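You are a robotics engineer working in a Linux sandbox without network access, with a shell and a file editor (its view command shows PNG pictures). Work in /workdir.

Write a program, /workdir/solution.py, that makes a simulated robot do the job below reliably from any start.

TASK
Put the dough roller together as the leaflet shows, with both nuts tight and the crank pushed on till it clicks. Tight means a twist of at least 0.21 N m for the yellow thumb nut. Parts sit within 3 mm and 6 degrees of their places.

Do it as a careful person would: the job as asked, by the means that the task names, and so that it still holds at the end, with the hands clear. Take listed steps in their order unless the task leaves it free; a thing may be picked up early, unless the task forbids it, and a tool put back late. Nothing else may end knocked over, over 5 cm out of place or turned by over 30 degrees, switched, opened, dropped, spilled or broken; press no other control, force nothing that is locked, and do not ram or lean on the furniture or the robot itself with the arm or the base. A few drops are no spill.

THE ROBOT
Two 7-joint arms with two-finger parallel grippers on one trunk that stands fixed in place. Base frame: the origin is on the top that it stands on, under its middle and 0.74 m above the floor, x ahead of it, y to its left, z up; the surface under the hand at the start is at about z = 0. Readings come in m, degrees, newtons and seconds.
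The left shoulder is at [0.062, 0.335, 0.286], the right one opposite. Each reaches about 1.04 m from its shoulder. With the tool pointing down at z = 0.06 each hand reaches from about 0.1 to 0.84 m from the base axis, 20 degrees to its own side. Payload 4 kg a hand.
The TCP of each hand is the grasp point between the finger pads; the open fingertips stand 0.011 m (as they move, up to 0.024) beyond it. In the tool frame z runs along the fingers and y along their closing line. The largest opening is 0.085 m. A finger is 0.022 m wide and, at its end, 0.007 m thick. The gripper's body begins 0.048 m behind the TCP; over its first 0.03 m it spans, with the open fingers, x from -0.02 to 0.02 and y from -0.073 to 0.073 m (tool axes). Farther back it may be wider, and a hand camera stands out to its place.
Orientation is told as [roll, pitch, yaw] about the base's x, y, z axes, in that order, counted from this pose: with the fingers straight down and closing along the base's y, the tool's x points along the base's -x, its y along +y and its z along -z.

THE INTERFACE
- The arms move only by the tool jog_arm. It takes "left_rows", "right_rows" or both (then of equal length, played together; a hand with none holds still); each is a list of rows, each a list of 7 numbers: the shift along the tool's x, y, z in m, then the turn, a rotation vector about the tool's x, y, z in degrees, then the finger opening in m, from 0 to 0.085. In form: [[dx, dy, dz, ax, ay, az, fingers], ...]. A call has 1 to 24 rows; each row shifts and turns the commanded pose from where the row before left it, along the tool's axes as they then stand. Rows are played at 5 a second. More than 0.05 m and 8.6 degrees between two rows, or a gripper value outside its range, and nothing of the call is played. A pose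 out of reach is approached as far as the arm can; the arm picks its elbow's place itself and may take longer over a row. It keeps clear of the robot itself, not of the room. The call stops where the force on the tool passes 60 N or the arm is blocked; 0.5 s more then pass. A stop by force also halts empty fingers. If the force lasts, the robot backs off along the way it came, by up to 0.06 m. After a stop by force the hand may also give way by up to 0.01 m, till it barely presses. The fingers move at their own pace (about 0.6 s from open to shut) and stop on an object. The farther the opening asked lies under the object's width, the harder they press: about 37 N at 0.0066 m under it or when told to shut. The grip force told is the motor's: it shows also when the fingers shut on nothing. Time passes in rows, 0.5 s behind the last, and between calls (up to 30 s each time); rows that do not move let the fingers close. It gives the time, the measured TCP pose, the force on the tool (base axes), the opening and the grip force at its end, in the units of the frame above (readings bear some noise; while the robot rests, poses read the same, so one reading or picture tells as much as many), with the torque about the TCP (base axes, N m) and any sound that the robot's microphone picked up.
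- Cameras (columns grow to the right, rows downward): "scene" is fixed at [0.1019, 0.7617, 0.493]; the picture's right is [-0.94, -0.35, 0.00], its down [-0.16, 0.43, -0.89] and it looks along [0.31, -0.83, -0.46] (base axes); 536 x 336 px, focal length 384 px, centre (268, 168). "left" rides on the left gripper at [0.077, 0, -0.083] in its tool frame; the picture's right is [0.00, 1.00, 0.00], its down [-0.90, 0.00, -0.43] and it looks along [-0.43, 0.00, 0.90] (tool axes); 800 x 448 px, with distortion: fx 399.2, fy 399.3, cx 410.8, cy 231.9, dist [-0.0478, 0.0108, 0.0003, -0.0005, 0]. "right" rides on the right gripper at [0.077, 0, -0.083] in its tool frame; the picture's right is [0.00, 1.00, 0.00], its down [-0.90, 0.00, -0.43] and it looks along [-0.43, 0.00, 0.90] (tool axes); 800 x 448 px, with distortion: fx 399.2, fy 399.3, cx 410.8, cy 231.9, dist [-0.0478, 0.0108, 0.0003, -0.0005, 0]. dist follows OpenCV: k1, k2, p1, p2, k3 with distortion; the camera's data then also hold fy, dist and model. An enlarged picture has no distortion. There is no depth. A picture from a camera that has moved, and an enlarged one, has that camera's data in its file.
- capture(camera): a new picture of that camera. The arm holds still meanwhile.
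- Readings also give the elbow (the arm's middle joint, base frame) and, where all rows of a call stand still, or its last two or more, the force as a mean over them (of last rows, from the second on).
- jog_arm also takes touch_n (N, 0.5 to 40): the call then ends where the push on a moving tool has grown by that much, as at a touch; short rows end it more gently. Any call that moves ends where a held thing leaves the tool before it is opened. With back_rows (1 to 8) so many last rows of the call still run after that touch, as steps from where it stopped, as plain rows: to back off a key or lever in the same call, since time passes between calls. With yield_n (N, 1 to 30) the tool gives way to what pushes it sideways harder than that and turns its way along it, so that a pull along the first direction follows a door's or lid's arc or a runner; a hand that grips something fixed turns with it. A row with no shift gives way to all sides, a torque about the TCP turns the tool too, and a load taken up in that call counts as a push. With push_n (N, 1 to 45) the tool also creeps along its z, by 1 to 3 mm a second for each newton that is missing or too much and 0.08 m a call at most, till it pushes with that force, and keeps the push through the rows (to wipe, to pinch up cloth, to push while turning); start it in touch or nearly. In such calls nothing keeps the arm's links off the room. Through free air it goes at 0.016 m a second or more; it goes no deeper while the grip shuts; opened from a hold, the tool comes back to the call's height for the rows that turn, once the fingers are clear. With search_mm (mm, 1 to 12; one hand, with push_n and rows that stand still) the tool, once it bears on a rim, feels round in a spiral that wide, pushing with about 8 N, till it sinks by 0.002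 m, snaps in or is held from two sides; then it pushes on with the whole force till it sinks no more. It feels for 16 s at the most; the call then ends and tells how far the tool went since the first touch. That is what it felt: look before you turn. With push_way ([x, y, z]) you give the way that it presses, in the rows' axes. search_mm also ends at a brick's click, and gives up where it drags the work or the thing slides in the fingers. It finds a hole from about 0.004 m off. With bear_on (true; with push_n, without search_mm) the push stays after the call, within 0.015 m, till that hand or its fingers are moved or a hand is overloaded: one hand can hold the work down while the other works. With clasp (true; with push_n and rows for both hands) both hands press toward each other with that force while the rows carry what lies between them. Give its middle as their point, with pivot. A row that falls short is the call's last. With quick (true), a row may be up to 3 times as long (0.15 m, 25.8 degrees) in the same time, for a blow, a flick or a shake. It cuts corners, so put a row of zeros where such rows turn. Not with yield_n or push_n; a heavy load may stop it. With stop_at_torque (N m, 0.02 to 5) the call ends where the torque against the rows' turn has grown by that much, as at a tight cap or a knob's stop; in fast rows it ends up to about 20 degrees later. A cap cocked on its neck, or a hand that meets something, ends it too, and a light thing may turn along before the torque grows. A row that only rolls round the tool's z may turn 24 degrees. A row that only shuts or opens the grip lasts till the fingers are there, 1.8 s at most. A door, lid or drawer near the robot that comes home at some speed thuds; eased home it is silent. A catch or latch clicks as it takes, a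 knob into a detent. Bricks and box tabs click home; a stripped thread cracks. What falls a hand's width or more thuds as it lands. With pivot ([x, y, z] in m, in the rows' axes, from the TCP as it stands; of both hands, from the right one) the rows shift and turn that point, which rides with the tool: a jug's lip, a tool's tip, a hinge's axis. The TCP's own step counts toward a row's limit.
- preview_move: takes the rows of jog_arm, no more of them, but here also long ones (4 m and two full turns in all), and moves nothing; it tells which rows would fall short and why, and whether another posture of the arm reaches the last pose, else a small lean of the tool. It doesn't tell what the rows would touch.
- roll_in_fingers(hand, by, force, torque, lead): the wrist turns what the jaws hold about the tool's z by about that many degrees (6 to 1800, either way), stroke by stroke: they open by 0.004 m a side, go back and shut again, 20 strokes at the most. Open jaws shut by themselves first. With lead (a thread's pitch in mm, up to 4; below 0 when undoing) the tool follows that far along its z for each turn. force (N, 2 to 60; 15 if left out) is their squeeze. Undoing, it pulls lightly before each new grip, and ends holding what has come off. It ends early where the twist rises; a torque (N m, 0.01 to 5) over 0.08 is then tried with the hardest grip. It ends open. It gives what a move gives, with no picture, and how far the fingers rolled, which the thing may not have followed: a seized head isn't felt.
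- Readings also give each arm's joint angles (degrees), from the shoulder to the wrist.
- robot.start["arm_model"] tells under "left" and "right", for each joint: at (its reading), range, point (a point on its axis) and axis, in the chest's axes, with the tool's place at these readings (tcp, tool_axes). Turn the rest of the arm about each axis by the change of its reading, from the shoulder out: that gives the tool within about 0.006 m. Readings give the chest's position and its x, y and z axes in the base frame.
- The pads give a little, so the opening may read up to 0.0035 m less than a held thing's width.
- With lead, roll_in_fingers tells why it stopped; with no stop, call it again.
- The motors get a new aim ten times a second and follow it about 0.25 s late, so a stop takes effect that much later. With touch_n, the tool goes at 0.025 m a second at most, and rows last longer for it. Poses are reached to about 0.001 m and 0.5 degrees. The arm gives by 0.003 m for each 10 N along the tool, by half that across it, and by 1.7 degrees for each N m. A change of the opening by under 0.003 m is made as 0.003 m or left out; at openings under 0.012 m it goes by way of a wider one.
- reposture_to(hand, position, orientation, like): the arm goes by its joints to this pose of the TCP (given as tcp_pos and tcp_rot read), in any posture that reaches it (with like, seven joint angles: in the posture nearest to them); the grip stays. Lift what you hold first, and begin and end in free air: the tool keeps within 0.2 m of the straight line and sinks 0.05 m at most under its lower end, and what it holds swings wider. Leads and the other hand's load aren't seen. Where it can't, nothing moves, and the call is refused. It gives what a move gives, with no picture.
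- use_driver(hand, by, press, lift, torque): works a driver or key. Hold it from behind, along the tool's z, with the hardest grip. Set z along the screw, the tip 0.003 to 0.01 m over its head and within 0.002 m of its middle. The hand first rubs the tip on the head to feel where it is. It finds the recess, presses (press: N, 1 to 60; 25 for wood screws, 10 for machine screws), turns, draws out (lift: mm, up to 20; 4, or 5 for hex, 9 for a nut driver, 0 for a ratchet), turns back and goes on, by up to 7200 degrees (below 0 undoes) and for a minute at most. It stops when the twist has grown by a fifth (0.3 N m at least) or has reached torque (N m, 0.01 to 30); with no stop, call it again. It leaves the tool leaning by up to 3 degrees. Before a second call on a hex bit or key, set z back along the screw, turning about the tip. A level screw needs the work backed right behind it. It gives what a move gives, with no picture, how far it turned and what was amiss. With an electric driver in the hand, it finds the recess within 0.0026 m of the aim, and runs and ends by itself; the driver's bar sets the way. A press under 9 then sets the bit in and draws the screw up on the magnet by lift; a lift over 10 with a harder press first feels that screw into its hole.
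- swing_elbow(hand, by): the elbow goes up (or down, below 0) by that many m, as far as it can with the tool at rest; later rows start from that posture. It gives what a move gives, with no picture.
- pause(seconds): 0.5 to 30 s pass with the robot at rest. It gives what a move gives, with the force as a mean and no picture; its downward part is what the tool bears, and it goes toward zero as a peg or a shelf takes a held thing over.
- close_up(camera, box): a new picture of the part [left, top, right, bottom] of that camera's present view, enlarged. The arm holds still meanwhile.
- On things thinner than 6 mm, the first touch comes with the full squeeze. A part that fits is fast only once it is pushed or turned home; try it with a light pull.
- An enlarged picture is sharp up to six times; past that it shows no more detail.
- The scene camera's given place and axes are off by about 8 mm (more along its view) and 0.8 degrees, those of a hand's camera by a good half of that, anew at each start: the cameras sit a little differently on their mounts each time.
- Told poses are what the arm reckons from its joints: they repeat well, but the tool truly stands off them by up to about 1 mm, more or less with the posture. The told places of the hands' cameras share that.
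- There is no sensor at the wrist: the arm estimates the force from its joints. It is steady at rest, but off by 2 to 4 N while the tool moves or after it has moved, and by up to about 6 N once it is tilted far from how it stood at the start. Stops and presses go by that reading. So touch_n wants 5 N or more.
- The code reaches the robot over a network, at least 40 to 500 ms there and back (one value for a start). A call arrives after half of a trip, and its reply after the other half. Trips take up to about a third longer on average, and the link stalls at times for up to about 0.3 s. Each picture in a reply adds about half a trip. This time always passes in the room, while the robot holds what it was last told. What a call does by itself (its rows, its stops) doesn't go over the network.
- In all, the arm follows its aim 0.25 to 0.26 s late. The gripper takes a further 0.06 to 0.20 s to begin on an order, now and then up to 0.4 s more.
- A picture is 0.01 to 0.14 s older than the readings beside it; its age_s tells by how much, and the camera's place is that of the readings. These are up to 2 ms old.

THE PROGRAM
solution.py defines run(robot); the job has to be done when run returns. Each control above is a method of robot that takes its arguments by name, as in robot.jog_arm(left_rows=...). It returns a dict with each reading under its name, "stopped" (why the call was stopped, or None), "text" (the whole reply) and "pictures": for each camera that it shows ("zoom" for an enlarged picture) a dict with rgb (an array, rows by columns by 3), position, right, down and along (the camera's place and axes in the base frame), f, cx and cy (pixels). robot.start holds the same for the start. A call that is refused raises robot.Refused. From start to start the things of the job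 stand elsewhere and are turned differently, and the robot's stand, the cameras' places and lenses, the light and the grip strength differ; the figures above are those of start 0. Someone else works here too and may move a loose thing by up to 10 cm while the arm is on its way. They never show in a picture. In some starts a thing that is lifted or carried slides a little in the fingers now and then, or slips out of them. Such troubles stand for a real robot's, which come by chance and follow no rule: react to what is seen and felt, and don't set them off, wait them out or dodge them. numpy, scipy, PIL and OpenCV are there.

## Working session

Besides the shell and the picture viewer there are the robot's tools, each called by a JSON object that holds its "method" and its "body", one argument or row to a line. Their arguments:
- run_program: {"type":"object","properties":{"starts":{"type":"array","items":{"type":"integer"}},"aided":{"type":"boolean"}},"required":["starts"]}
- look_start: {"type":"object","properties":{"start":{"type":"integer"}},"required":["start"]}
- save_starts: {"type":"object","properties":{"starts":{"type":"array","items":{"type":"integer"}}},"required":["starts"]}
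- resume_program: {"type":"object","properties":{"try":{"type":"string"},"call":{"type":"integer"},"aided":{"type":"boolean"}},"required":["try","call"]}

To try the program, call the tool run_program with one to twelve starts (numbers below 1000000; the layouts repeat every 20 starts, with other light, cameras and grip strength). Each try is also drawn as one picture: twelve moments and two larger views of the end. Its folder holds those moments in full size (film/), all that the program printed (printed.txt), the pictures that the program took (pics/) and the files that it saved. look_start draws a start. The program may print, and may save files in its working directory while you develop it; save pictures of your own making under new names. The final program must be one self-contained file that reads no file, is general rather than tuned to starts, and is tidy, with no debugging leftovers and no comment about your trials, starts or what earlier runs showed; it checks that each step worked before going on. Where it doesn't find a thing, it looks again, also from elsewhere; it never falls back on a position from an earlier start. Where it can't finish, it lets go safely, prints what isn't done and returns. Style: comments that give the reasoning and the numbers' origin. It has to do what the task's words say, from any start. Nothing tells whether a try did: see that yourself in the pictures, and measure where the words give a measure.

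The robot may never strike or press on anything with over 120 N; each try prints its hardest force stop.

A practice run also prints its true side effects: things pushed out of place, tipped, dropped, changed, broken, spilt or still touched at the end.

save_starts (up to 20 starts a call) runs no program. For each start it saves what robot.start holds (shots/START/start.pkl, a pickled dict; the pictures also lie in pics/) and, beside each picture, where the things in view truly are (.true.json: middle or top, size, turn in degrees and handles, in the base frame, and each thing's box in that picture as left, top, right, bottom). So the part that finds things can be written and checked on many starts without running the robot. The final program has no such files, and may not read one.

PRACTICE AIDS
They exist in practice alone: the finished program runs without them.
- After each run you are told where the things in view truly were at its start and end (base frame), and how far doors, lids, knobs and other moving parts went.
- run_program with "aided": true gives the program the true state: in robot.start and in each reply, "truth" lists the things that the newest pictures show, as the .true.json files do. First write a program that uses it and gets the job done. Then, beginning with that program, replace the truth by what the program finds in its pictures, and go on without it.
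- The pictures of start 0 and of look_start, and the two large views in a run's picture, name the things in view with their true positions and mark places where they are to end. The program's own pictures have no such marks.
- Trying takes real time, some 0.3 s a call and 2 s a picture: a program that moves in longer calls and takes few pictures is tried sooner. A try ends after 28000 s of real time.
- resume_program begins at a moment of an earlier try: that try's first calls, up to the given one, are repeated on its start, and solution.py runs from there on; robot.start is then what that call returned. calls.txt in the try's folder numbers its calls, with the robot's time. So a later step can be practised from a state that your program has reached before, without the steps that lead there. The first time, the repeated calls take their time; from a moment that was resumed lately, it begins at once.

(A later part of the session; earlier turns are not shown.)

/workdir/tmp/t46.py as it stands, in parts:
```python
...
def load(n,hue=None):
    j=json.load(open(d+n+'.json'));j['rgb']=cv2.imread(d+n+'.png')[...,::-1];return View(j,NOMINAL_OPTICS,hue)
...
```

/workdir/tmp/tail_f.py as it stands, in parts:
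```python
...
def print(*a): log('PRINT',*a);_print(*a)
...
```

{"method": "run_program", "body": {
  "starts": [510,511,512,513,514,515,516,517,518,519]
}}

```text
start 510: the program ran to its end; ended at 1339 s after 515 calls; force stops 0; side effects: none; picture: runs/038_start510/film.png
truly, at the start (base frame, m): white bearing block middle [0.301, 0.326, 0.013], turned -163.0 degrees; white bearing block middle [0.452, 0.164, 0.013], turned -41.0 degrees; red bearing block middle [0.18, 0.398, 0.021], turned -21.0 degrees; red bearing block middle [0.288, -0.169, 0.021], turned -37.0 degrees; blue bearing block middle [0.207, 0.336, 0.015], turned 91.0 degrees; blue bearing block middle [0.526, -0.161, 0.015], turned 23.0 degrees; steel roller middle [0.404, 0.432, 0.034], turned -7.0 degrees; wooden roller middle [0.485, 0.437, 0.034], turned -7.0 degrees; top plate middle [0.269, -0.029, 0.015], turned 12.0 degrees; feed table middle [0.441, -0.066, 0.013], turned -79.0 degrees; crank middle [0.376, -0.223, 0.012], turned -4.0 degrees; yellow thumb nut middle [0.426, -0.335, 0.009], turned -63.0 degrees; leaflet middle [0.62, 0.107, 0.133], turned -85.0 degrees; dough roller frame middle [0.315, 0.16, 0.084], turned -90.0 degrees; roller rest middle [0.445, 0.442, 0.018], turned -97.0 degrees
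truly, at the end (base frame, m): white bearing block middle [0.336, 0.085, 0.063], turned 90.0 degrees; white bearing block middle [0.335, 0.236, 0.063], turned 90.0 degrees; red bearing block middle [0.335, 0.086, 0.098], turned -90.0 degrees; red bearing block middle [0.335, 0.236, 0.098], turned -90.0 degrees; blue bearing block middle [0.335, 0.085, 0.134], turned 90.0 degrees; blue bearing block middle [0.335, 0.235, 0.134], turned 90.0 degrees; steel roller middle [0.335, 0.145, 0.076], turned -180.0 degrees; wooden roller middle [0.336, 0.16, 0.119], turned 3.0 degrees; top plate middle [0.336, 0.16, 0.165], turned 90.0 degrees; feed table middle [0.273, 0.16, 0.103], turned -90.0 degrees; crank middle [0.335, 0.021, 0.051], turned 179.0 degrees; yellow thumb nut middle [0.313, 0.235, 0.166], turned 111.0 degrees; yellow thumb nut middle [0.356, 0.085, 0.166], turned -79.0 degrees; roller rest middle [0.445, 0.442, 0.018], turned -97.0 degrees
The dough roller is put together.

start 511: the program ran to its end; ended at 1558 s after 582 calls; force stops 0; side effects: none; picture: runs/038_start511/film.png
truly, at the start (base frame, m): white bearing block middle [0.08, 0.226, 0.013], turned 62.0 degrees; white bearing block middle [0.447, -0.004, 0.013], turned -111.0 degrees; red bearing block middle [0.244, 0.189, 0.021], turned 158.0 degrees; red bearing block middle [0.181, -0.289, 0.021], turned 166.0 degrees; blue bearing block middle [0.089, 0.047, 0.015], turned 64.0 degrees; blue bearing block middle [0.039, -0.195, 0.015], turned -164.0 degrees; steel roller middle [0.325, 0.196, 0.034], turned 2.0 degrees; wooden roller middle [0.404, 0.213, 0.034], turned 2.0 degrees; top plate middle [0.317, -0.358, 0.015], turned -93.0 degrees; feed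 table middle [0.426, -0.204, 0.013], turned -88.0 degrees; crank middle [0.464, -0.454, 0.012], turned -36.0 degrees; yellow thumb nut middle [0.101, -0.544, 0.009], turned -50.0 degrees; yellow thumb nut middle [0.394, -0.304, 0.009], turned -88.0 degrees; leaflet middle [0.591, -0.096, 0.133], turned -90.0 degrees; dough roller frame middle [0.265, -0.09, 0.084], turned -90.0 degrees; roller rest middle [0.364, 0.212, 0.018], turned -88.0 degrees
truly, at the end (base frame, m): white bearing block middle [0.285, -0.166, 0.063], turned 90.0 degrees; white bearing block middle [0.285, -0.014, 0.063], turned -90.0 degrees; red bearing block middle [0.286, -0.014, 0.098], turned 90.0 degrees; red bearing block middle [0.285, -0.166, 0.098], turned -90.0 degrees; blue bearing block middle [0.285, -0.165, 0.134], turned 90.0 degrees; steel roller middle [0.285, -0.106, 0.076], turned 180.0 degrees; wooden roller middle [0.285, -0.09, 0.119], turned 176.0 degrees; top plate middle [0.285, -0.09, 0.165], turned -90.0 degrees; feed table middle [0.222, -0.09, 0.103], turned -90.0 degrees; crank middle [0.284, -0.23, 0.051], turned 179.0 degrees; yellow thumb nut middle [0.306, -0.165, 0.166], turned -64.0 degrees; yellow thumb nut middle [0.264, -0.015, 0.166], turned -97.0 degrees
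The dough roller is put together.

start 512: the program ran to its end; ended at 1413 s after 521 calls; force stops 0; side effects: none; picture: runs/038_start512/film.png
truly, at the start (base frame, m): white bearing block middle [0.448, -0.459, 0.013], turned -14.0 degrees; red bearing block middle [0.23, 0.377, 0.021], turned 26.0 degrees; red bearing block middle [0.238, -0.229, 0.021], turned -109.0 degrees; blue bearing block middle [0.187, -0.091, 0.015], turned -125.0 degrees; blue bearing block middle [0.294, -0.229, 0.015], turned 16.0 degrees; steel roller middle [0.379, 0.229, 0.034], turned 11.0 degrees; wooden roller middle [0.455, 0.259, 0.034], turned 11.0 degrees; top plate middle [0.249, -0.441, 0.015], turned -159.0 degrees; feed table middle [0.461, -0.225, 0.013], turned -138.0 degrees; crank middle [0.533, -0.369, 0.012], turned -1.0 degrees; yellow thumb nut middle [0.102, -0.146, 0.009], turned -149.0 degrees; yellow thumb nut middle [0.312, -0.319, 0.009], turned 164.0 degrees; leaflet middle [0.647, -0.054, 0.133], turned -91.0 degrees; dough roller frame middle [0.315, -0.04, 0.084], turned -90.0 degrees; roller rest middle [0.416, 0.251, 0.018], turned -79.0 degrees
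truly, at the end (base frame, m): white bearing block middle [0.336, -0.115, 0.063], turned -90.0 degrees; white bearing block middle [0.336, 0.036, 0.063], turned 90.0 degrees; red bearing block middle [0.335, -0.115, 0.098], turned 90.0 degrees; red bearing block middle [0.335, 0.036, 0.098], turned -90.0 degrees; blue bearing block middle [0.335, -0.115, 0.134], turned 90.0 degrees; steel roller middle [0.335, -0.055, 0.076], turned 180.0 degrees; wooden roller middle [0.335, -0.041, 0.119], turned 176.0 degrees; top plate middle [0.334, -0.039, 0.165], turned 90.0 degrees; feed table middle [0.272, -0.04, 0.103], turned -90.0 degrees; crank middle [0.335, -0.179, 0.051], turned 179.0 degrees; yellow thumb nut middle [0.314, 0.035, 0.166], turned -163.0 degrees; yellow thumb nut middle [0.357, -0.115, 0.166], turned 173.0 degrees
The dough roller is put together.

start 513: the program ran to its end; ended at 1402 s after 529 calls; force stops 0; side effects: none; picture: runs/038_start513/film.png
truly, at the start (base frame, m): white bearing block middle [0.543, 0.28, 0.013], turned 12.0 degrees; white bearing block middle [0.129, 0.101, 0.013], turned -33.0 degrees; red bearing block middle [0.424, 0.235, 0.021], turned -4.0 degrees; red bearing block middle [0.185, 0.087, 0.021], turned -75.0 degrees; blue bearing block middle [0.207, 0.377, 0.015], turned -127.0 degrees; blue bearing block middle [0.138, -0.25, 0.015], turned 153.0 degrees; steel roller middle [0.357, 0.355, 0.034], turned -3.0 degrees; wooden roller middle [0.437, 0.366, 0.034], turned -3.0 degrees; top plate middle [0.191, -0.096, 0.015], turned -164.0 degrees; feed table middle [0.491, -0.278, 0.013], turned -67.0 degrees; crank middle [0.383, -0.103, 0.012], turned 18.0 degrees; yellow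 thumb nut middle [0.269, -0.224, 0.009], turned 80.0 degrees; yellow thumb nut middle [0.386, -0.193, 0.009], turned 114.0 degrees; leaflet middle [0.645, 0.021, 0.133], turned -89.0 degrees; roller rest middle [0.397, 0.368, 0.018], turned -93.0 degrees; dough roller frame middle [0.315, 0.11, 0.084], turned -90.0 degrees
truly, at the end (base frame, m): white bearing block middle [0.335, 0.186, 0.063], turned 90.0 degrees; white bearing block middle [0.334, 0.035, 0.063], turned -90.0 degrees; red bearing block middle [0.335, 0.186, 0.098], turned -90.0 degrees; red bearing block middle [0.335, 0.035, 0.098], turned -90.0 degrees; blue bearing block middle [0.334, 0.035, 0.134], turned 90.0 degrees; blue bearing block middle [0.335, 0.186, 0.134], turned 90.0 degrees; steel roller middle [0.334, 0.095, 0.076], turned 180.0 degrees; wooden roller middle [0.335, 0.11, 0.119], turned 3.0 degrees; top plate middle [0.335, 0.11, 0.164], turned -90.0 degrees; feed table middle [0.274, 0.111, 0.103], turned -90.0 degrees; crank middle [0.333, -0.029, 0.051], turned 178.0 degrees; yellow thumb nut middle [0.356, 0.035, 0.166], turned 53.0 degrees; yellow thumb nut middle [0.313, 0.185, 0.166], turned 86.0 degrees; roller rest middle [0.397, 0.368, 0.018], turned -93.0 degrees
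Trouble: the red block lies otherwise than it seemed.
The dough roller is put together.

start 514: the program ran to its end; ended at 1718 s after 585 calls; force stops 0; side effects: none; picture: runs/038_start514/film.png
truly, at the start (base frame, m): white bearing block middle [0.548, 0.147, 0.013], turned -112.0 degrees; white bearing block middle [0.471, -0.058, 0.013], turned 50.0 degrees; red bearing block middle [0.196, 0.007, 0.021], turned 143.0 degrees; red bearing block middle [0.354, -0.219, 0.021], turned 126.0 degrees; blue bearing block middle [0.084, 0.072, 0.015], turned 132.0 degrees; blue bearing block middle [0.22, -0.187, 0.015], turned -19.0 degrees; steel roller middle [0.273, 0.223, 0.034], turned 23.0 degrees; wooden roller middle [0.341, 0.268, 0.034], turned 23.0 degrees; top plate middle [0.028, -0.163, 0.015], turned 104.0 degrees; feed table middle [0.46, -0.219, 0.013], turned -72.0 degrees; crank middle [0.478, -0.395, 0.012], turned -21.0 degrees; yellow thumb nut middle [0.288, -0.309, 0.009], turned -47.0 degrees; yellow thumb nut middle [0.337, -0.44, 0.009], turned 15.0 degrees; leaflet middle [0.628, -0.102, 0.133], turned -89.0 degrees; dough roller frame middle [0.315, -0.04, 0.084], turned -90.0 degrees; roller rest middle [0.304, 0.252, 0.018], turned -67.0 degrees
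truly, at the end (base frame, m): white bearing block middle [0.335, -0.115, 0.063], turned -90.0 degrees; white bearing block middle [0.335, 0.036, 0.063], turned 90.0 degrees; red bearing block middle [0.335, 0.036, 0.098], turned 90.0 degrees; red bearing block middle [0.335, -0.115, 0.098], turned 90.0 degrees; blue bearing block middle [0.335, -0.115, 0.134], turned 89.0 degrees; steel roller middle [0.335, -0.055, 0.076], turned -180.0 degrees; wooden roller middle [0.336, -0.04, 0.119], turned 3.0 degrees; top plate middle [0.335, -0.041, 0.165], turned 90.0 degrees; feed table middle [0.272, -0.04, 0.103], turned -90.0 degrees; crank middle [0.335, -0.179, 0.051], turned 179.0 degrees; yellow thumb nut middle [0.357, -0.115, 0.166], turned -60.0 degrees; yellow thumb nut middle [0.314, 0.035, 0.166], turned 13.0 degrees; roller rest middle [0.304, 0.252, 0.018], turned -67.0 degrees
Trouble: the blue block lies otherwise than it seemed.
Trouble: the right arm stopped on its way: stopped (right hand): the held thing left the tool; the commanded pose is now the measured one.
The dough roller is put together.

start 515: the program ran to its end; ended at 1689 s after 663 calls; force stops 0; side effects: none; picture: runs/038_start515/film.png
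truly, at the start (base frame, m): white bearing block middle [0.247, 0.387, 0.013], turned 134.0 degrees; white bearing block middle [0.129, -0.104, 0.013], turned 173.0 degrees; red bearing block middle [0.177, 0.447, 0.021], turned 176.0 degrees; blue bearing block middle [0.098, 0.182, 0.015], turned -40.0 degrees; blue bearing block middle [0.482, -0.351, 0.015], turned 81.0 degrees; steel roller middle [0.338, 0.378, 0.034], turned 2.0 degrees; wooden roller middle [0.418, 0.396, 0.034], turned 2.0 degrees; top plate middle [0.329, -0.099, 0.015], turned -92.0 degrees; feed table middle [0.426, 0.058, 0.013], turned -82.0 degrees; crank middle [0.418, -0.195, 0.012], turned -3.0 degrees; yellow thumb nut middle [0.106, 0.01, 0.009], turned -16.0 degrees; yellow thumb nut middle [0.449, -0.105, 0.009], turned -176.0 degrees; dough roller frame middle [0.265, 0.11, 0.084], turned -90.0 degrees; leaflet middle [0.594, 0.11, 0.133], turned -90.0 degrees; roller rest middle [0.378, 0.394, 0.018], turned -88.0 degrees
truly, at the end (base frame, m): white bearing block middle [0.286, 0.035, 0.063], turned -90.0 degrees; white bearing block middle [0.286, 0.186, 0.063], turned -90.0 degrees; red bearing block middle [0.286, 0.035, 0.098], turned -91.0 degrees; red bearing block middle [0.285, 0.186, 0.098], turned -90.0 degrees; blue bearing block middle [0.285, 0.035, 0.134], turned -90.0 degrees; steel roller middle [0.285, 0.094, 0.076], turned -180.0 degrees; wooden roller middle [0.286, 0.11, 0.119], turned 176.0 degrees; top plate middle [0.286, 0.11, 0.164], turned -90.0 degrees; feed table middle [0.223, 0.111, 0.103], turned -90.0 degrees; crank middle [0.285, -0.03, 0.051], turned 179.0 degrees; yellow thumb nut middle [0.307, 0.035, 0.166], turned -36.0 degrees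; roller rest middle [0.378, 0.394, 0.018], turned -88.0 degrees
Trouble: the left arm stopped on its way: stopped (left hand): the held thing left the tool; the commanded pose is now the measured one.
Trouble: the left arm stopped on its way: stopped (left hand): the held thing left the tool; the commanded pose is now the measured one.
The dough roller is put together.

start 516: the program ran to its end; ended at 1421 s after 500 calls; force stops 0; side effects: none; picture: runs/038_start516/film.png
truly, at the start (base frame, m): white bearing block middle [0.483, 0.065, 0.013], turned 6.0 degrees; white bearing block middle [0.234, -0.106, 0.013], turned -157.0 degrees; red bearing block middle [0.19, 0.238, 0.021], turned -137.0 degrees; red bearing block middle [0.15, 0.129, 0.021], turned -41.0 degrees; blue bearing block middle [0.291, 0.514, 0.015], turned -47.0 degrees; blue bearing block middle [0.458, -0.367, 0.015], turned 84.0 degrees; steel roller middle [0.369, 0.375, 0.034], turned -1.0 degrees; wooden roller middle [0.449, 0.389, 0.034], turned -1.0 degrees; top plate middle [0.417, -0.107, 0.015], turned -169.0 degrees; feed table middle [0.245, -0.324, 0.013], turned 10.0 degrees; crank middle [0.4, -0.238, 0.012], turned -34.0 degrees; yellow thumb nut middle [0.137, -0.144, 0.009], turned 56.0 degrees; yellow thumb nut middle [0.406, -0.016, 0.009], turned -17.0 degrees; roller rest middle [0.409, 0.389, 0.018], turned -91.0 degrees; leaflet middle [0.639, 0.119, 0.133], turned -93.0 degrees; dough roller frame middle [0.315, 0.11, 0.084], turned -90.0 degrees
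truly, at the end (base frame, m): white bearing block middle [0.335, 0.035, 0.063], turned 90.0 degrees; white bearing block middle [0.335, 0.186, 0.063], turned -90.0 degrees; red bearing block middle [0.335, 0.035, 0.098], turned 90.0 degrees; red bearing block middle [0.335, 0.186, 0.098], turned -90.0 degrees; blue bearing block middle [0.335, 0.185, 0.134], turned -90.0 degrees; blue bearing block middle [0.335, 0.035, 0.134], turned 90.0 degrees; steel roller middle [0.334, 0.095, 0.076], turned 180.0 degrees; wooden roller middle [0.335, 0.11, 0.119], turned 176.0 degrees; top plate middle [0.335, 0.11, 0.165], turned -90.0 degrees; feed table middle [0.274, 0.111, 0.103], turned -90.0 degrees; crank middle [0.334, -0.029, 0.051], turned 178.0 degrees; yellow thumb nut middle [0.313, 0.185, 0.166], turned 44.0 degrees; yellow thumb nut middle [0.357, 0.035, 0.166], turned -28.0 degrees; roller rest middle [0.41, 0.389, 0.018], turned -91.0 degrees
The dough roller is put together.

start 517: the program ran to its end; ended at 1520 s after 591 calls; force stops 0; side effects: none; picture: runs/038_start517/film.png
truly, at the start (base frame, m): white bearing block middle [0.357, -0.073, 0.013], turned -34.0 degrees; white bearing block middle [0.123, 0.229, 0.013], turned -28.0 degrees; red bearing block middle [0.025, 0.455, 0.021], turned 29.0 degrees; red bearing block middle [0.121, 0.098, 0.021], turned -24.0 degrees; blue bearing block middle [0.023, 0.163, 0.015], turned -19.0 degrees; blue bearing block middle [0.115, 0.023, 0.015], turned 164.0 degrees; steel roller middle [0.273, 0.35, 0.034], turned -26.0 degrees; wooden roller middle [0.352, 0.328, 0.034], turned -26.0 degrees; top plate middle [0.165, -0.166, 0.015], turned 158.0 degrees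; feed table middle [0.423, 0.129, 0.013], turned 101.0 degrees; crank middle [0.385, -0.245, 0.012], turned -8.0 degrees; yellow thumb nut middle [0.311, -0.178, 0.009], turned -87.0 degrees; leaflet middle [0.59, 0.11, 0.133], turned -89.0 degrees; roller rest middle [0.316, 0.346, 0.018], turned -116.0 degrees; dough roller frame middle [0.265, 0.11, 0.084], turned -90.0 degrees
truly, at the end (base frame, m): white bearing block middle [0.284, 0.186, 0.063], turned -90.0 degrees; white bearing block middle [0.285, 0.035, 0.063], turned -90.0 degrees; red bearing block middle [0.285, 0.035, 0.098], turned -89.0 degrees; red bearing block middle [0.285, 0.186, 0.098], turned -90.0 degrees; blue bearing block middle [0.285, 0.185, 0.134], turned -90.0 degrees; blue bearing block middle [0.284, 0.035, 0.134], turned -90.0 degrees; steel roller middle [0.285, 0.094, 0.076], turned -180.0 degrees; wooden roller middle [0.285, 0.11, 0.119], turned 176.0 degrees; top plate middle [0.285, 0.109, 0.165], turned 90.0 degrees; feed table middle [0.223, 0.111, 0.103], turned -90.0 degrees; crank middle [0.284, -0.03, 0.051], turned -180.0 degrees; yellow thumb nut middle [0.263, 0.185, 0.166], turned -103.0 degrees; yellow thumb nut middle [0.306, 0.035, 0.166], turned 30.0 degrees; roller rest middle [0.316, 0.346, 0.018], turned -116.0 degrees
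Trouble: the left hand stopped short: stopped in row 6 (left hand): the held thing left the tool; the commanded pose is now the measured one.
Trouble: the left hand stopped short: stopped in row 7 (left hand): the held thing left the tool; the commanded pose is now the measured one.
The dough roller is put together.

start 518: the program ran to its end; ended at 1683 s after 560 calls; force stops 0; side effects: none; picture: runs/038_start518/film.png
truly, at the start (base frame, m): white bearing block middle [0.164, 0.137, 0.013], turned 100.0 degrees; white bearing block middle [0.472, 0.044, 0.013], turned 110.0 degrees; red bearing block middle [0.515, 0.388, 0.021], turned -18.0 degrees; red bearing block middle [0.23, -0.292, 0.021], turned 102.0 degrees; blue bearing block middle [0.12, 0.243, 0.015], turned 132.0 degrees; blue bearing block middle [0.611, -0.196, 0.015], turned -78.0 degrees; steel roller middle [0.3, 0.32, 0.034], turned 11.0 degrees; wooden roller middle [0.376, 0.35, 0.034], turned 11.0 degrees; top plate middle [0.153, -0.172, 0.015], turned -10.0 degrees; feed table middle [0.401, -0.133, 0.013], turned -58.0 degrees; crank middle [0.475, -0.277, 0.012], turned 13.0 degrees; yellow thumb nut middle [0.472, -0.36, 0.009], turned -158.0 degrees; yellow thumb nut middle [0.143, 0.045, 0.009], turned -47.0 degrees; leaflet middle [0.636, 0.066, 0.133], turned -85.0 degrees; roller rest middle [0.336, 0.342, 0.018], turned -79.0 degrees; dough roller frame middle [0.315, 0.06, 0.084], turned -90.0 degrees
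truly, at the end (base frame, m): white bearing block middle [0.336, -0.016, 0.063], turned -90.0 degrees; white bearing block middle [0.335, 0.136, 0.063], turned 90.0 degrees; red bearing block middle [0.335, 0.136, 0.098], turned 90.0 degrees; red bearing block middle [0.335, -0.016, 0.098], turned 90.0 degrees; blue bearing block middle [0.335, -0.015, 0.134], turned -90.0 degrees; steel roller middle [0.335, 0.045, 0.076], turned -180.0 degrees; wooden roller middle [0.336, 0.06, 0.119], turned 176.0 degrees; top plate middle [0.335, 0.06, 0.165], turned 90.0 degrees; feed table middle [0.272, 0.06, 0.103], turned -90.0 degrees; crank middle [0.335, -0.079, 0.051], turned 179.0 degrees; yellow thumb nut middle [0.357, -0.015, 0.166], turned 176.0 degrees; yellow thumb nut middle [0.313, 0.135, 0.166], turned -62.0 degrees; roller rest middle [0.336, 0.342, 0.018], turned -79.0 degrees
The dough roller is put together.

start 519: the program ran to its end; ended at 2045 s after 846 calls; force stops 0; side effects: none; picture: runs/038_start519/film.png
truly, at the start (base frame, m): white bearing block middle [0.232, 0.204, 0.013], turned 104.0 degrees; white bearing block middle [0.482, 0.212, 0.013], turned 172.0 degrees; red bearing block middle [0.142, 0.227, 0.021], turned -175.0 degrees; red bearing block middle [0.379, -0.269, 0.021], turned 169.0 degrees; blue bearing block middle [0.234, 0.266, 0.015], turned 8.0 degrees; blue bearing block middle [0.173, -0.005, 0.015], turned 102.0 degrees; steel roller middle [0.377, 0.361, 0.034], turned -22.0 degrees; wooden roller middle [0.457, 0.344, 0.034], turned -22.0 degrees; top plate middle [0.228, -0.196, 0.015], turned -11.0 degrees; feed table middle [0.413, -0.155, 0.013], turned -107.0 degrees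; crank middle [0.597, -0.214, 0.012], turned 35.0 degrees; yellow thumb nut middle [0.284, -0.078, 0.009], turned 111.0 degrees; yellow thumb nut middle [0.595, -0.335, 0.009], turned -13.0 degrees; leaflet middle [0.645, 0.063, 0.133], turned -90.0 degrees; dough roller frame middle [0.315, 0.06, 0.084], turned -90.0 degrees; roller rest middle [0.42, 0.36, 0.018], turned -112.0 degrees
truly, at the end (base frame, m): white bearing block middle [0.335, -0.015, 0.063], turned 90.0 degrees; white bearing block middle [0.334, 0.136, 0.063], turned -90.0 degrees; red bearing block middle [0.334, -0.015, 0.098], turned -90.0 degrees; red bearing block middle [0.335, 0.136, 0.098], turned -90.0 degrees; blue bearing block middle [0.334, -0.015, 0.134], turned -90.0 degrees; blue bearing block middle [0.334, 0.135, 0.134], turned 90.0 degrees; steel roller middle [0.335, 0.045, 0.076], turned 0.0 degrees; wooden roller middle [0.334, 0.06, 0.119], turned 4.0 degrees; top plate middle [0.335, 0.06, 0.165], turned 90.0 degrees; feed table middle [0.273, 0.061, 0.103], turned -90.0 degrees; crank middle [0.336, -0.079, 0.051], turned 1.0 degrees; yellow thumb nut middle [0.356, -0.015, 0.166], turned 83.0 degrees; yellow thumb nut middle [0.313, 0.135, 0.166], turned -29.0 degrees; roller rest middle [0.42, 0.36, 0.018], turned -112.0 degrees
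Trouble: the white block lies otherwise than it seemed.
Trouble: the right hand stopped short: stopped in row 7 (right hand): the held thing left the tool; the commanded pose is now the measured one.
Trouble: the right hand stopped short: stopped in row 5 (right hand): the held thing left the tool; the commanded pose is now the measured one.
Trouble: the right hand stopped short: stopped in row 5 (right hand): the held thing left the tool; the commanded pose is now the measured one.
Trouble: the right hand stopped short: stopped in row 5 (right hand): the held thing left the tool; the commanded pose is now the measured one.
Trouble: the right hand stopped short: stopped in row 7 (right hand): the held thing left the tool; the commanded pose is now the measured one.
The dough roller is put together.
```

```bash
cd /workdir; cmp solution.py bak/final_038.py && echo same; cat tmp/endpics.py; python3 tmp/endpics.py runs/038_*; ls runs/038_start515/film | head -20
```

```text
same
import sys,glob,cv2,numpy as np,os
# per run: the check picture after the feed table (most green+yellow+blue late picture), the two nut checks, the last picture
rows=[]
for d in sys.argv[1:]:
    fs=sorted(glob.glob(d+'/pics/*.png'),key=lambda f:int(os.path.basename(f).split('_')[0]))
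    def sc(f):
        h=cv2.cvtColor(cv2.imread(f),cv2.COLOR_BGR2HSV);H,S,V=[h[...,i].astype(int) for i in range(3)]
        return ((H>19)&(H<32)&(S>150)&(V>110)).sum(),((H>100)&(H<125)&(S>110)&(V>25)).sum()
    late=fs[-34:];s=np.array([sc(f) for f in late]);m=np.minimum(s[:,0],s[:,1]*2)
    good=[f for f,k in zip(late,m) if k>500][-2:]
    good=[fs[-1]]*(2-len(good))+good+[fs[-1]]
    row=[]
    for f in good:
        im=cv2.resize(cv2.imread(f),(320,180),interpolation=cv2.INTER_AREA)
        cv2.putText(im,d[-3:]+' '+os.path.basename(f)[:3],(4,14),0,.5,(0,255,255),2);row.append(im)
    rows.append(np.hstack(row))
if len(rows)%2: rows.append(rows[0]*0)
n=len(rows)//2
cv2.imwrite('tmp/a.png',np.hstack([np.vstack(rows[:n]),np.vstack(rows[n:])]))
00_0s.png
01_56s.png
02_89s.png
03_180s.png
04_248s.png
05_388s.png
06_540s.png
07_790s.png
08_925s.png
09_1180s.png
10_1385s.png
11_1689s.png
```

View /workdir/tmp/a.png

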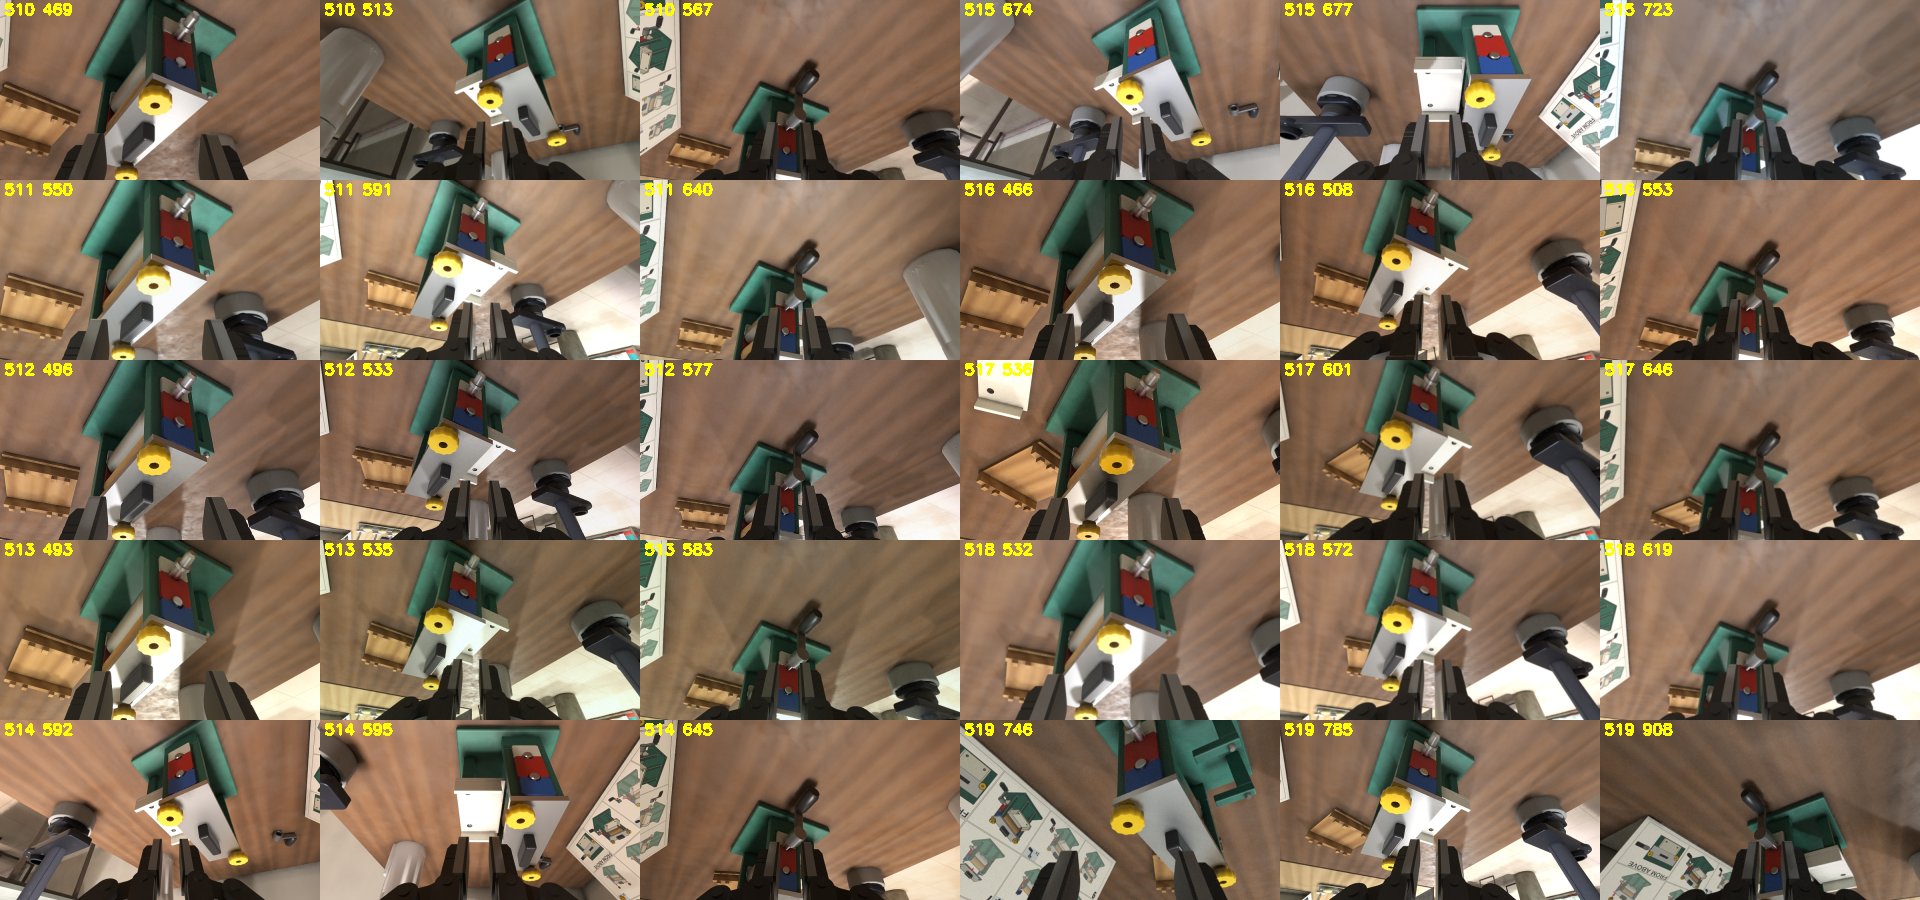

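```bash
cd /workdir; cat > tmp/farside.py <<'E'
import sys,glob,cv2,numpy as np,os,json
# per run: the latest picture taken from the frame's +y side that shows blue, red and yellow
ims=[]
for d in sys.argv[1:]:
    fs=sorted(glob.glob(d+'/pics/*.png'),key=lambda f:int(os.path.basename(f).split('_')[0]));best=None
    for f in fs[-60:]:
        if json.load(open(f[:-3]+'json'))['along'][1]>-.3: continue
        h=cv2.cvtColor(cv2.imread(f),cv2.COLOR_BGR2HSV);H,S,V=[h[...,i].astype(int) for i in range(3)]
        k=min(((H>19)&(H<32)&(S>150)&(V>110)).sum(),((H>100)&(H<125)&(S>110)&(V>25)).sum(),(((H<5)|(H>172))&(S>150)).sum())
        if k>400: best=f
    im=cv2.resize(cv2.imread(best or fs[-1]),(480,270),interpolation=cv2.INTER_AREA)
    cv2.putText(im,d[-3:]+' '+(os.path.basename(best)[:3] if best else 'none'),(4,14),0,.5,(0,255,255),2);ims.append(im)
while len(ims)%3: ims.append(ims[0]*0)
cv2.imwrite('tmp/b.png',np.vstack([np.hstack(ims[i:i+3]) for i in range(0,len(ims),3)]))
E
python3 tmp/farside.py runs/038_start51[128]
```

```text
(no output)
```

View /workdir/tmp/b.png

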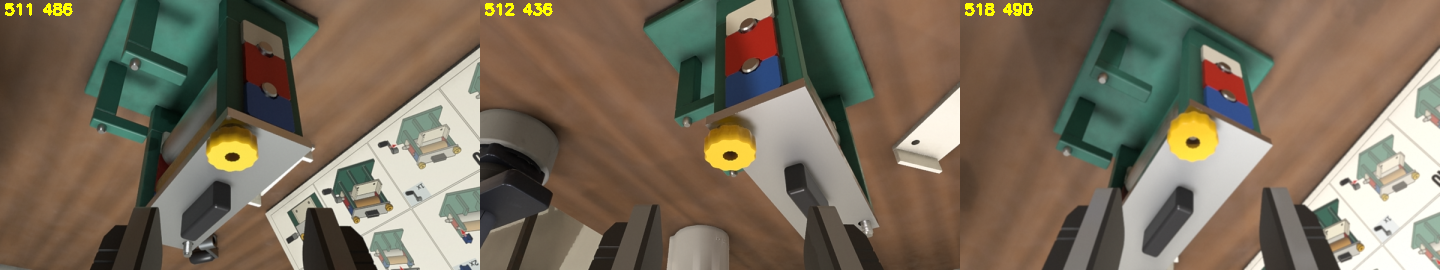

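```bash
cd /workdir; d=runs/038_start519; ls $d; head -5 $d/calls.txt | cut -c1-200; grep -n -i -E 'left the tool|stopped' $d/calls.txt | cut -c1-200 | head -30; wc -l $d/calls.txt; cat tmp/mont.py
```

```text
calls.txt
film
film.png
pics
printed.txt
solution.py
1 1.4 s jog_arm
2 2.4 s jog_arm
3 10.2 s reposture_to
4 18.2 s reposture_to
5 20.4 s reposture_to
846 runs/038_start519/calls.txt
import sys,glob,cv2,json,numpy as np,os
# mont.py rundir cols width first last [x y z to mark]
d,cols,w,a,b=sys.argv[1],*map(int,sys.argv[2:6]);P=np.array(list(map(float,sys.argv[6:9])))
ims=[]
for f in sorted(glob.glob(d+'/pics/*.png'),key=lambda f:int(os.path.basename(f).split('_')[0])):
    n=int(os.path.basename(f).split('_')[0])
    if a<=n<=b:
        im=cv2.imread(f);j=json.load(open(f[:-3]+'json'))
        if len(P):
            v=P-j['position'];z=v@j['along']
            if z>0: cv2.circle(im,(int(v@j['right']/z*j['f']+j['cx']),int(v@j['down']/z*j['f']+j['cy'])),int(.04/z*j['f']),(255,0,255),2)
        im=cv2.resize(im,(w,w*448//800),interpolation=cv2.INTER_AREA);cv2.putText(im,os.path.basename(f)[:-4],(4,14),0,.5,(0,255,255),2);ims.append(im)
while len(ims)%cols: ims.append(ims[0]*0)
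cv2.imwrite('/workdir/tmp/a.png',np.vstack([np.hstack(ims[i:i+cols]) for i in range(0,len(ims),cols)]))
```

View /workdir/runs/038_start519/film.png

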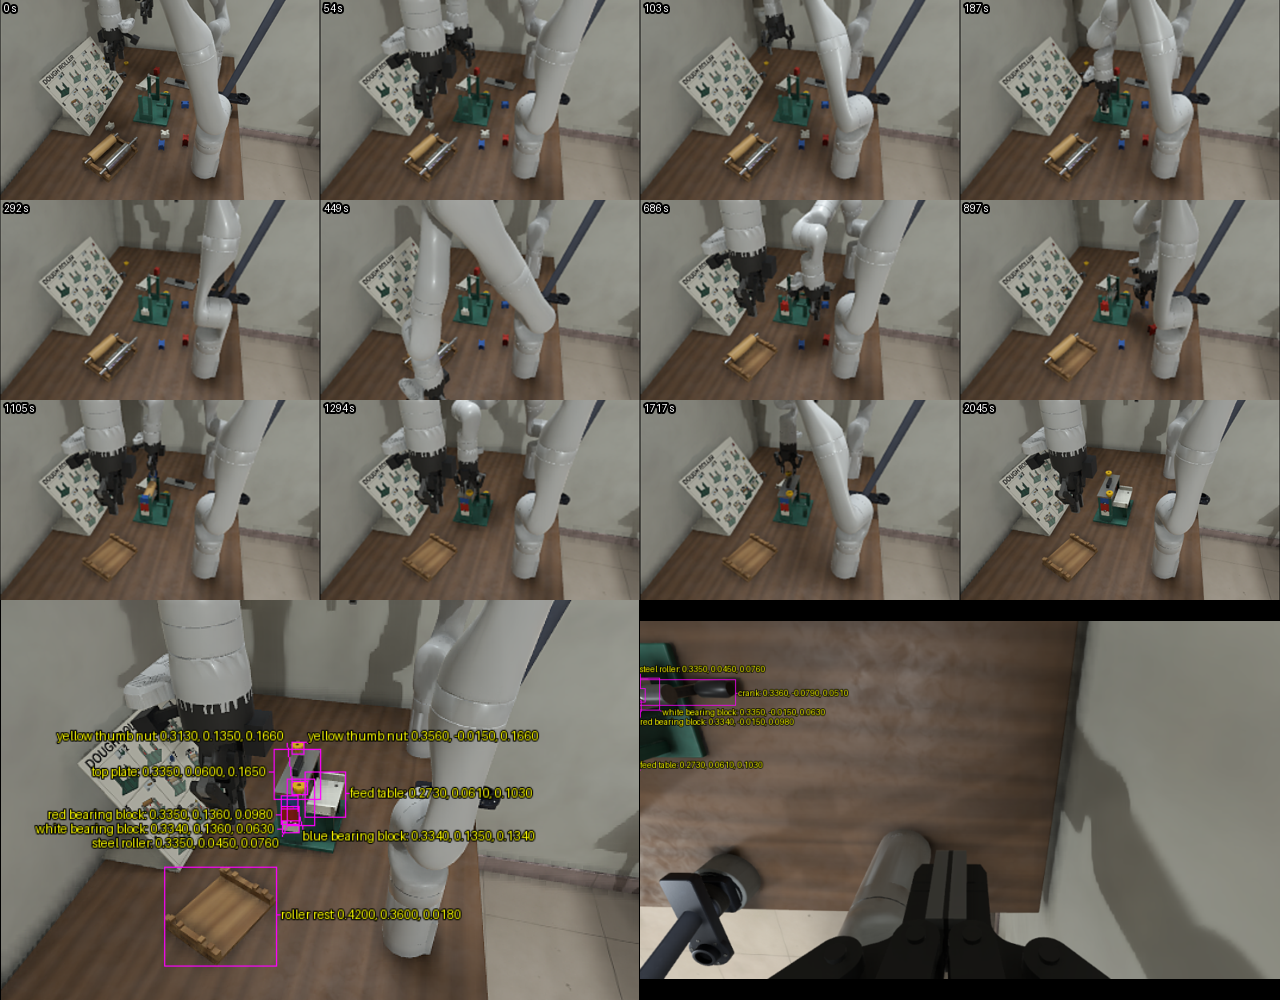

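```bash
cd /workdir; cat > tmp/m2.py <<'E'
import sys,glob,cv2,json,numpy as np,os
d=sys.argv[1];ims=[]
for f in sorted(glob.glob(d+'/pics/*.png'),key=lambda f:int(os.path.basename(f).split('_')[0])):
    j=json.load(open(f[:-3]+'json'));n=int(os.path.basename(f).split('_')[0])
    if n>int(sys.argv[2]) and (j['position'][2]<.26 and 'zoom' not in f and j['position'][2]>.16):
        im=cv2.resize(cv2.imread(f)[100:,170:650],(190,138),interpolation=cv2.INTER_AREA);cv2.putText(im,os.path.basename(f)[:5],(4,14),0,.5,(0,255,255),2);ims.append(im)
print(len(ims));cols=9
while len(ims)%cols: ims.append(ims[0]*0)
cv2.imwrite('/workdir/tmp/a.png',np.vstack([np.hstack(ims[i:i+cols]) for i in range(0,len(ims),cols)]))
E
python3 tmp/m2.py runs/038_start519 40
```

```text
30
```

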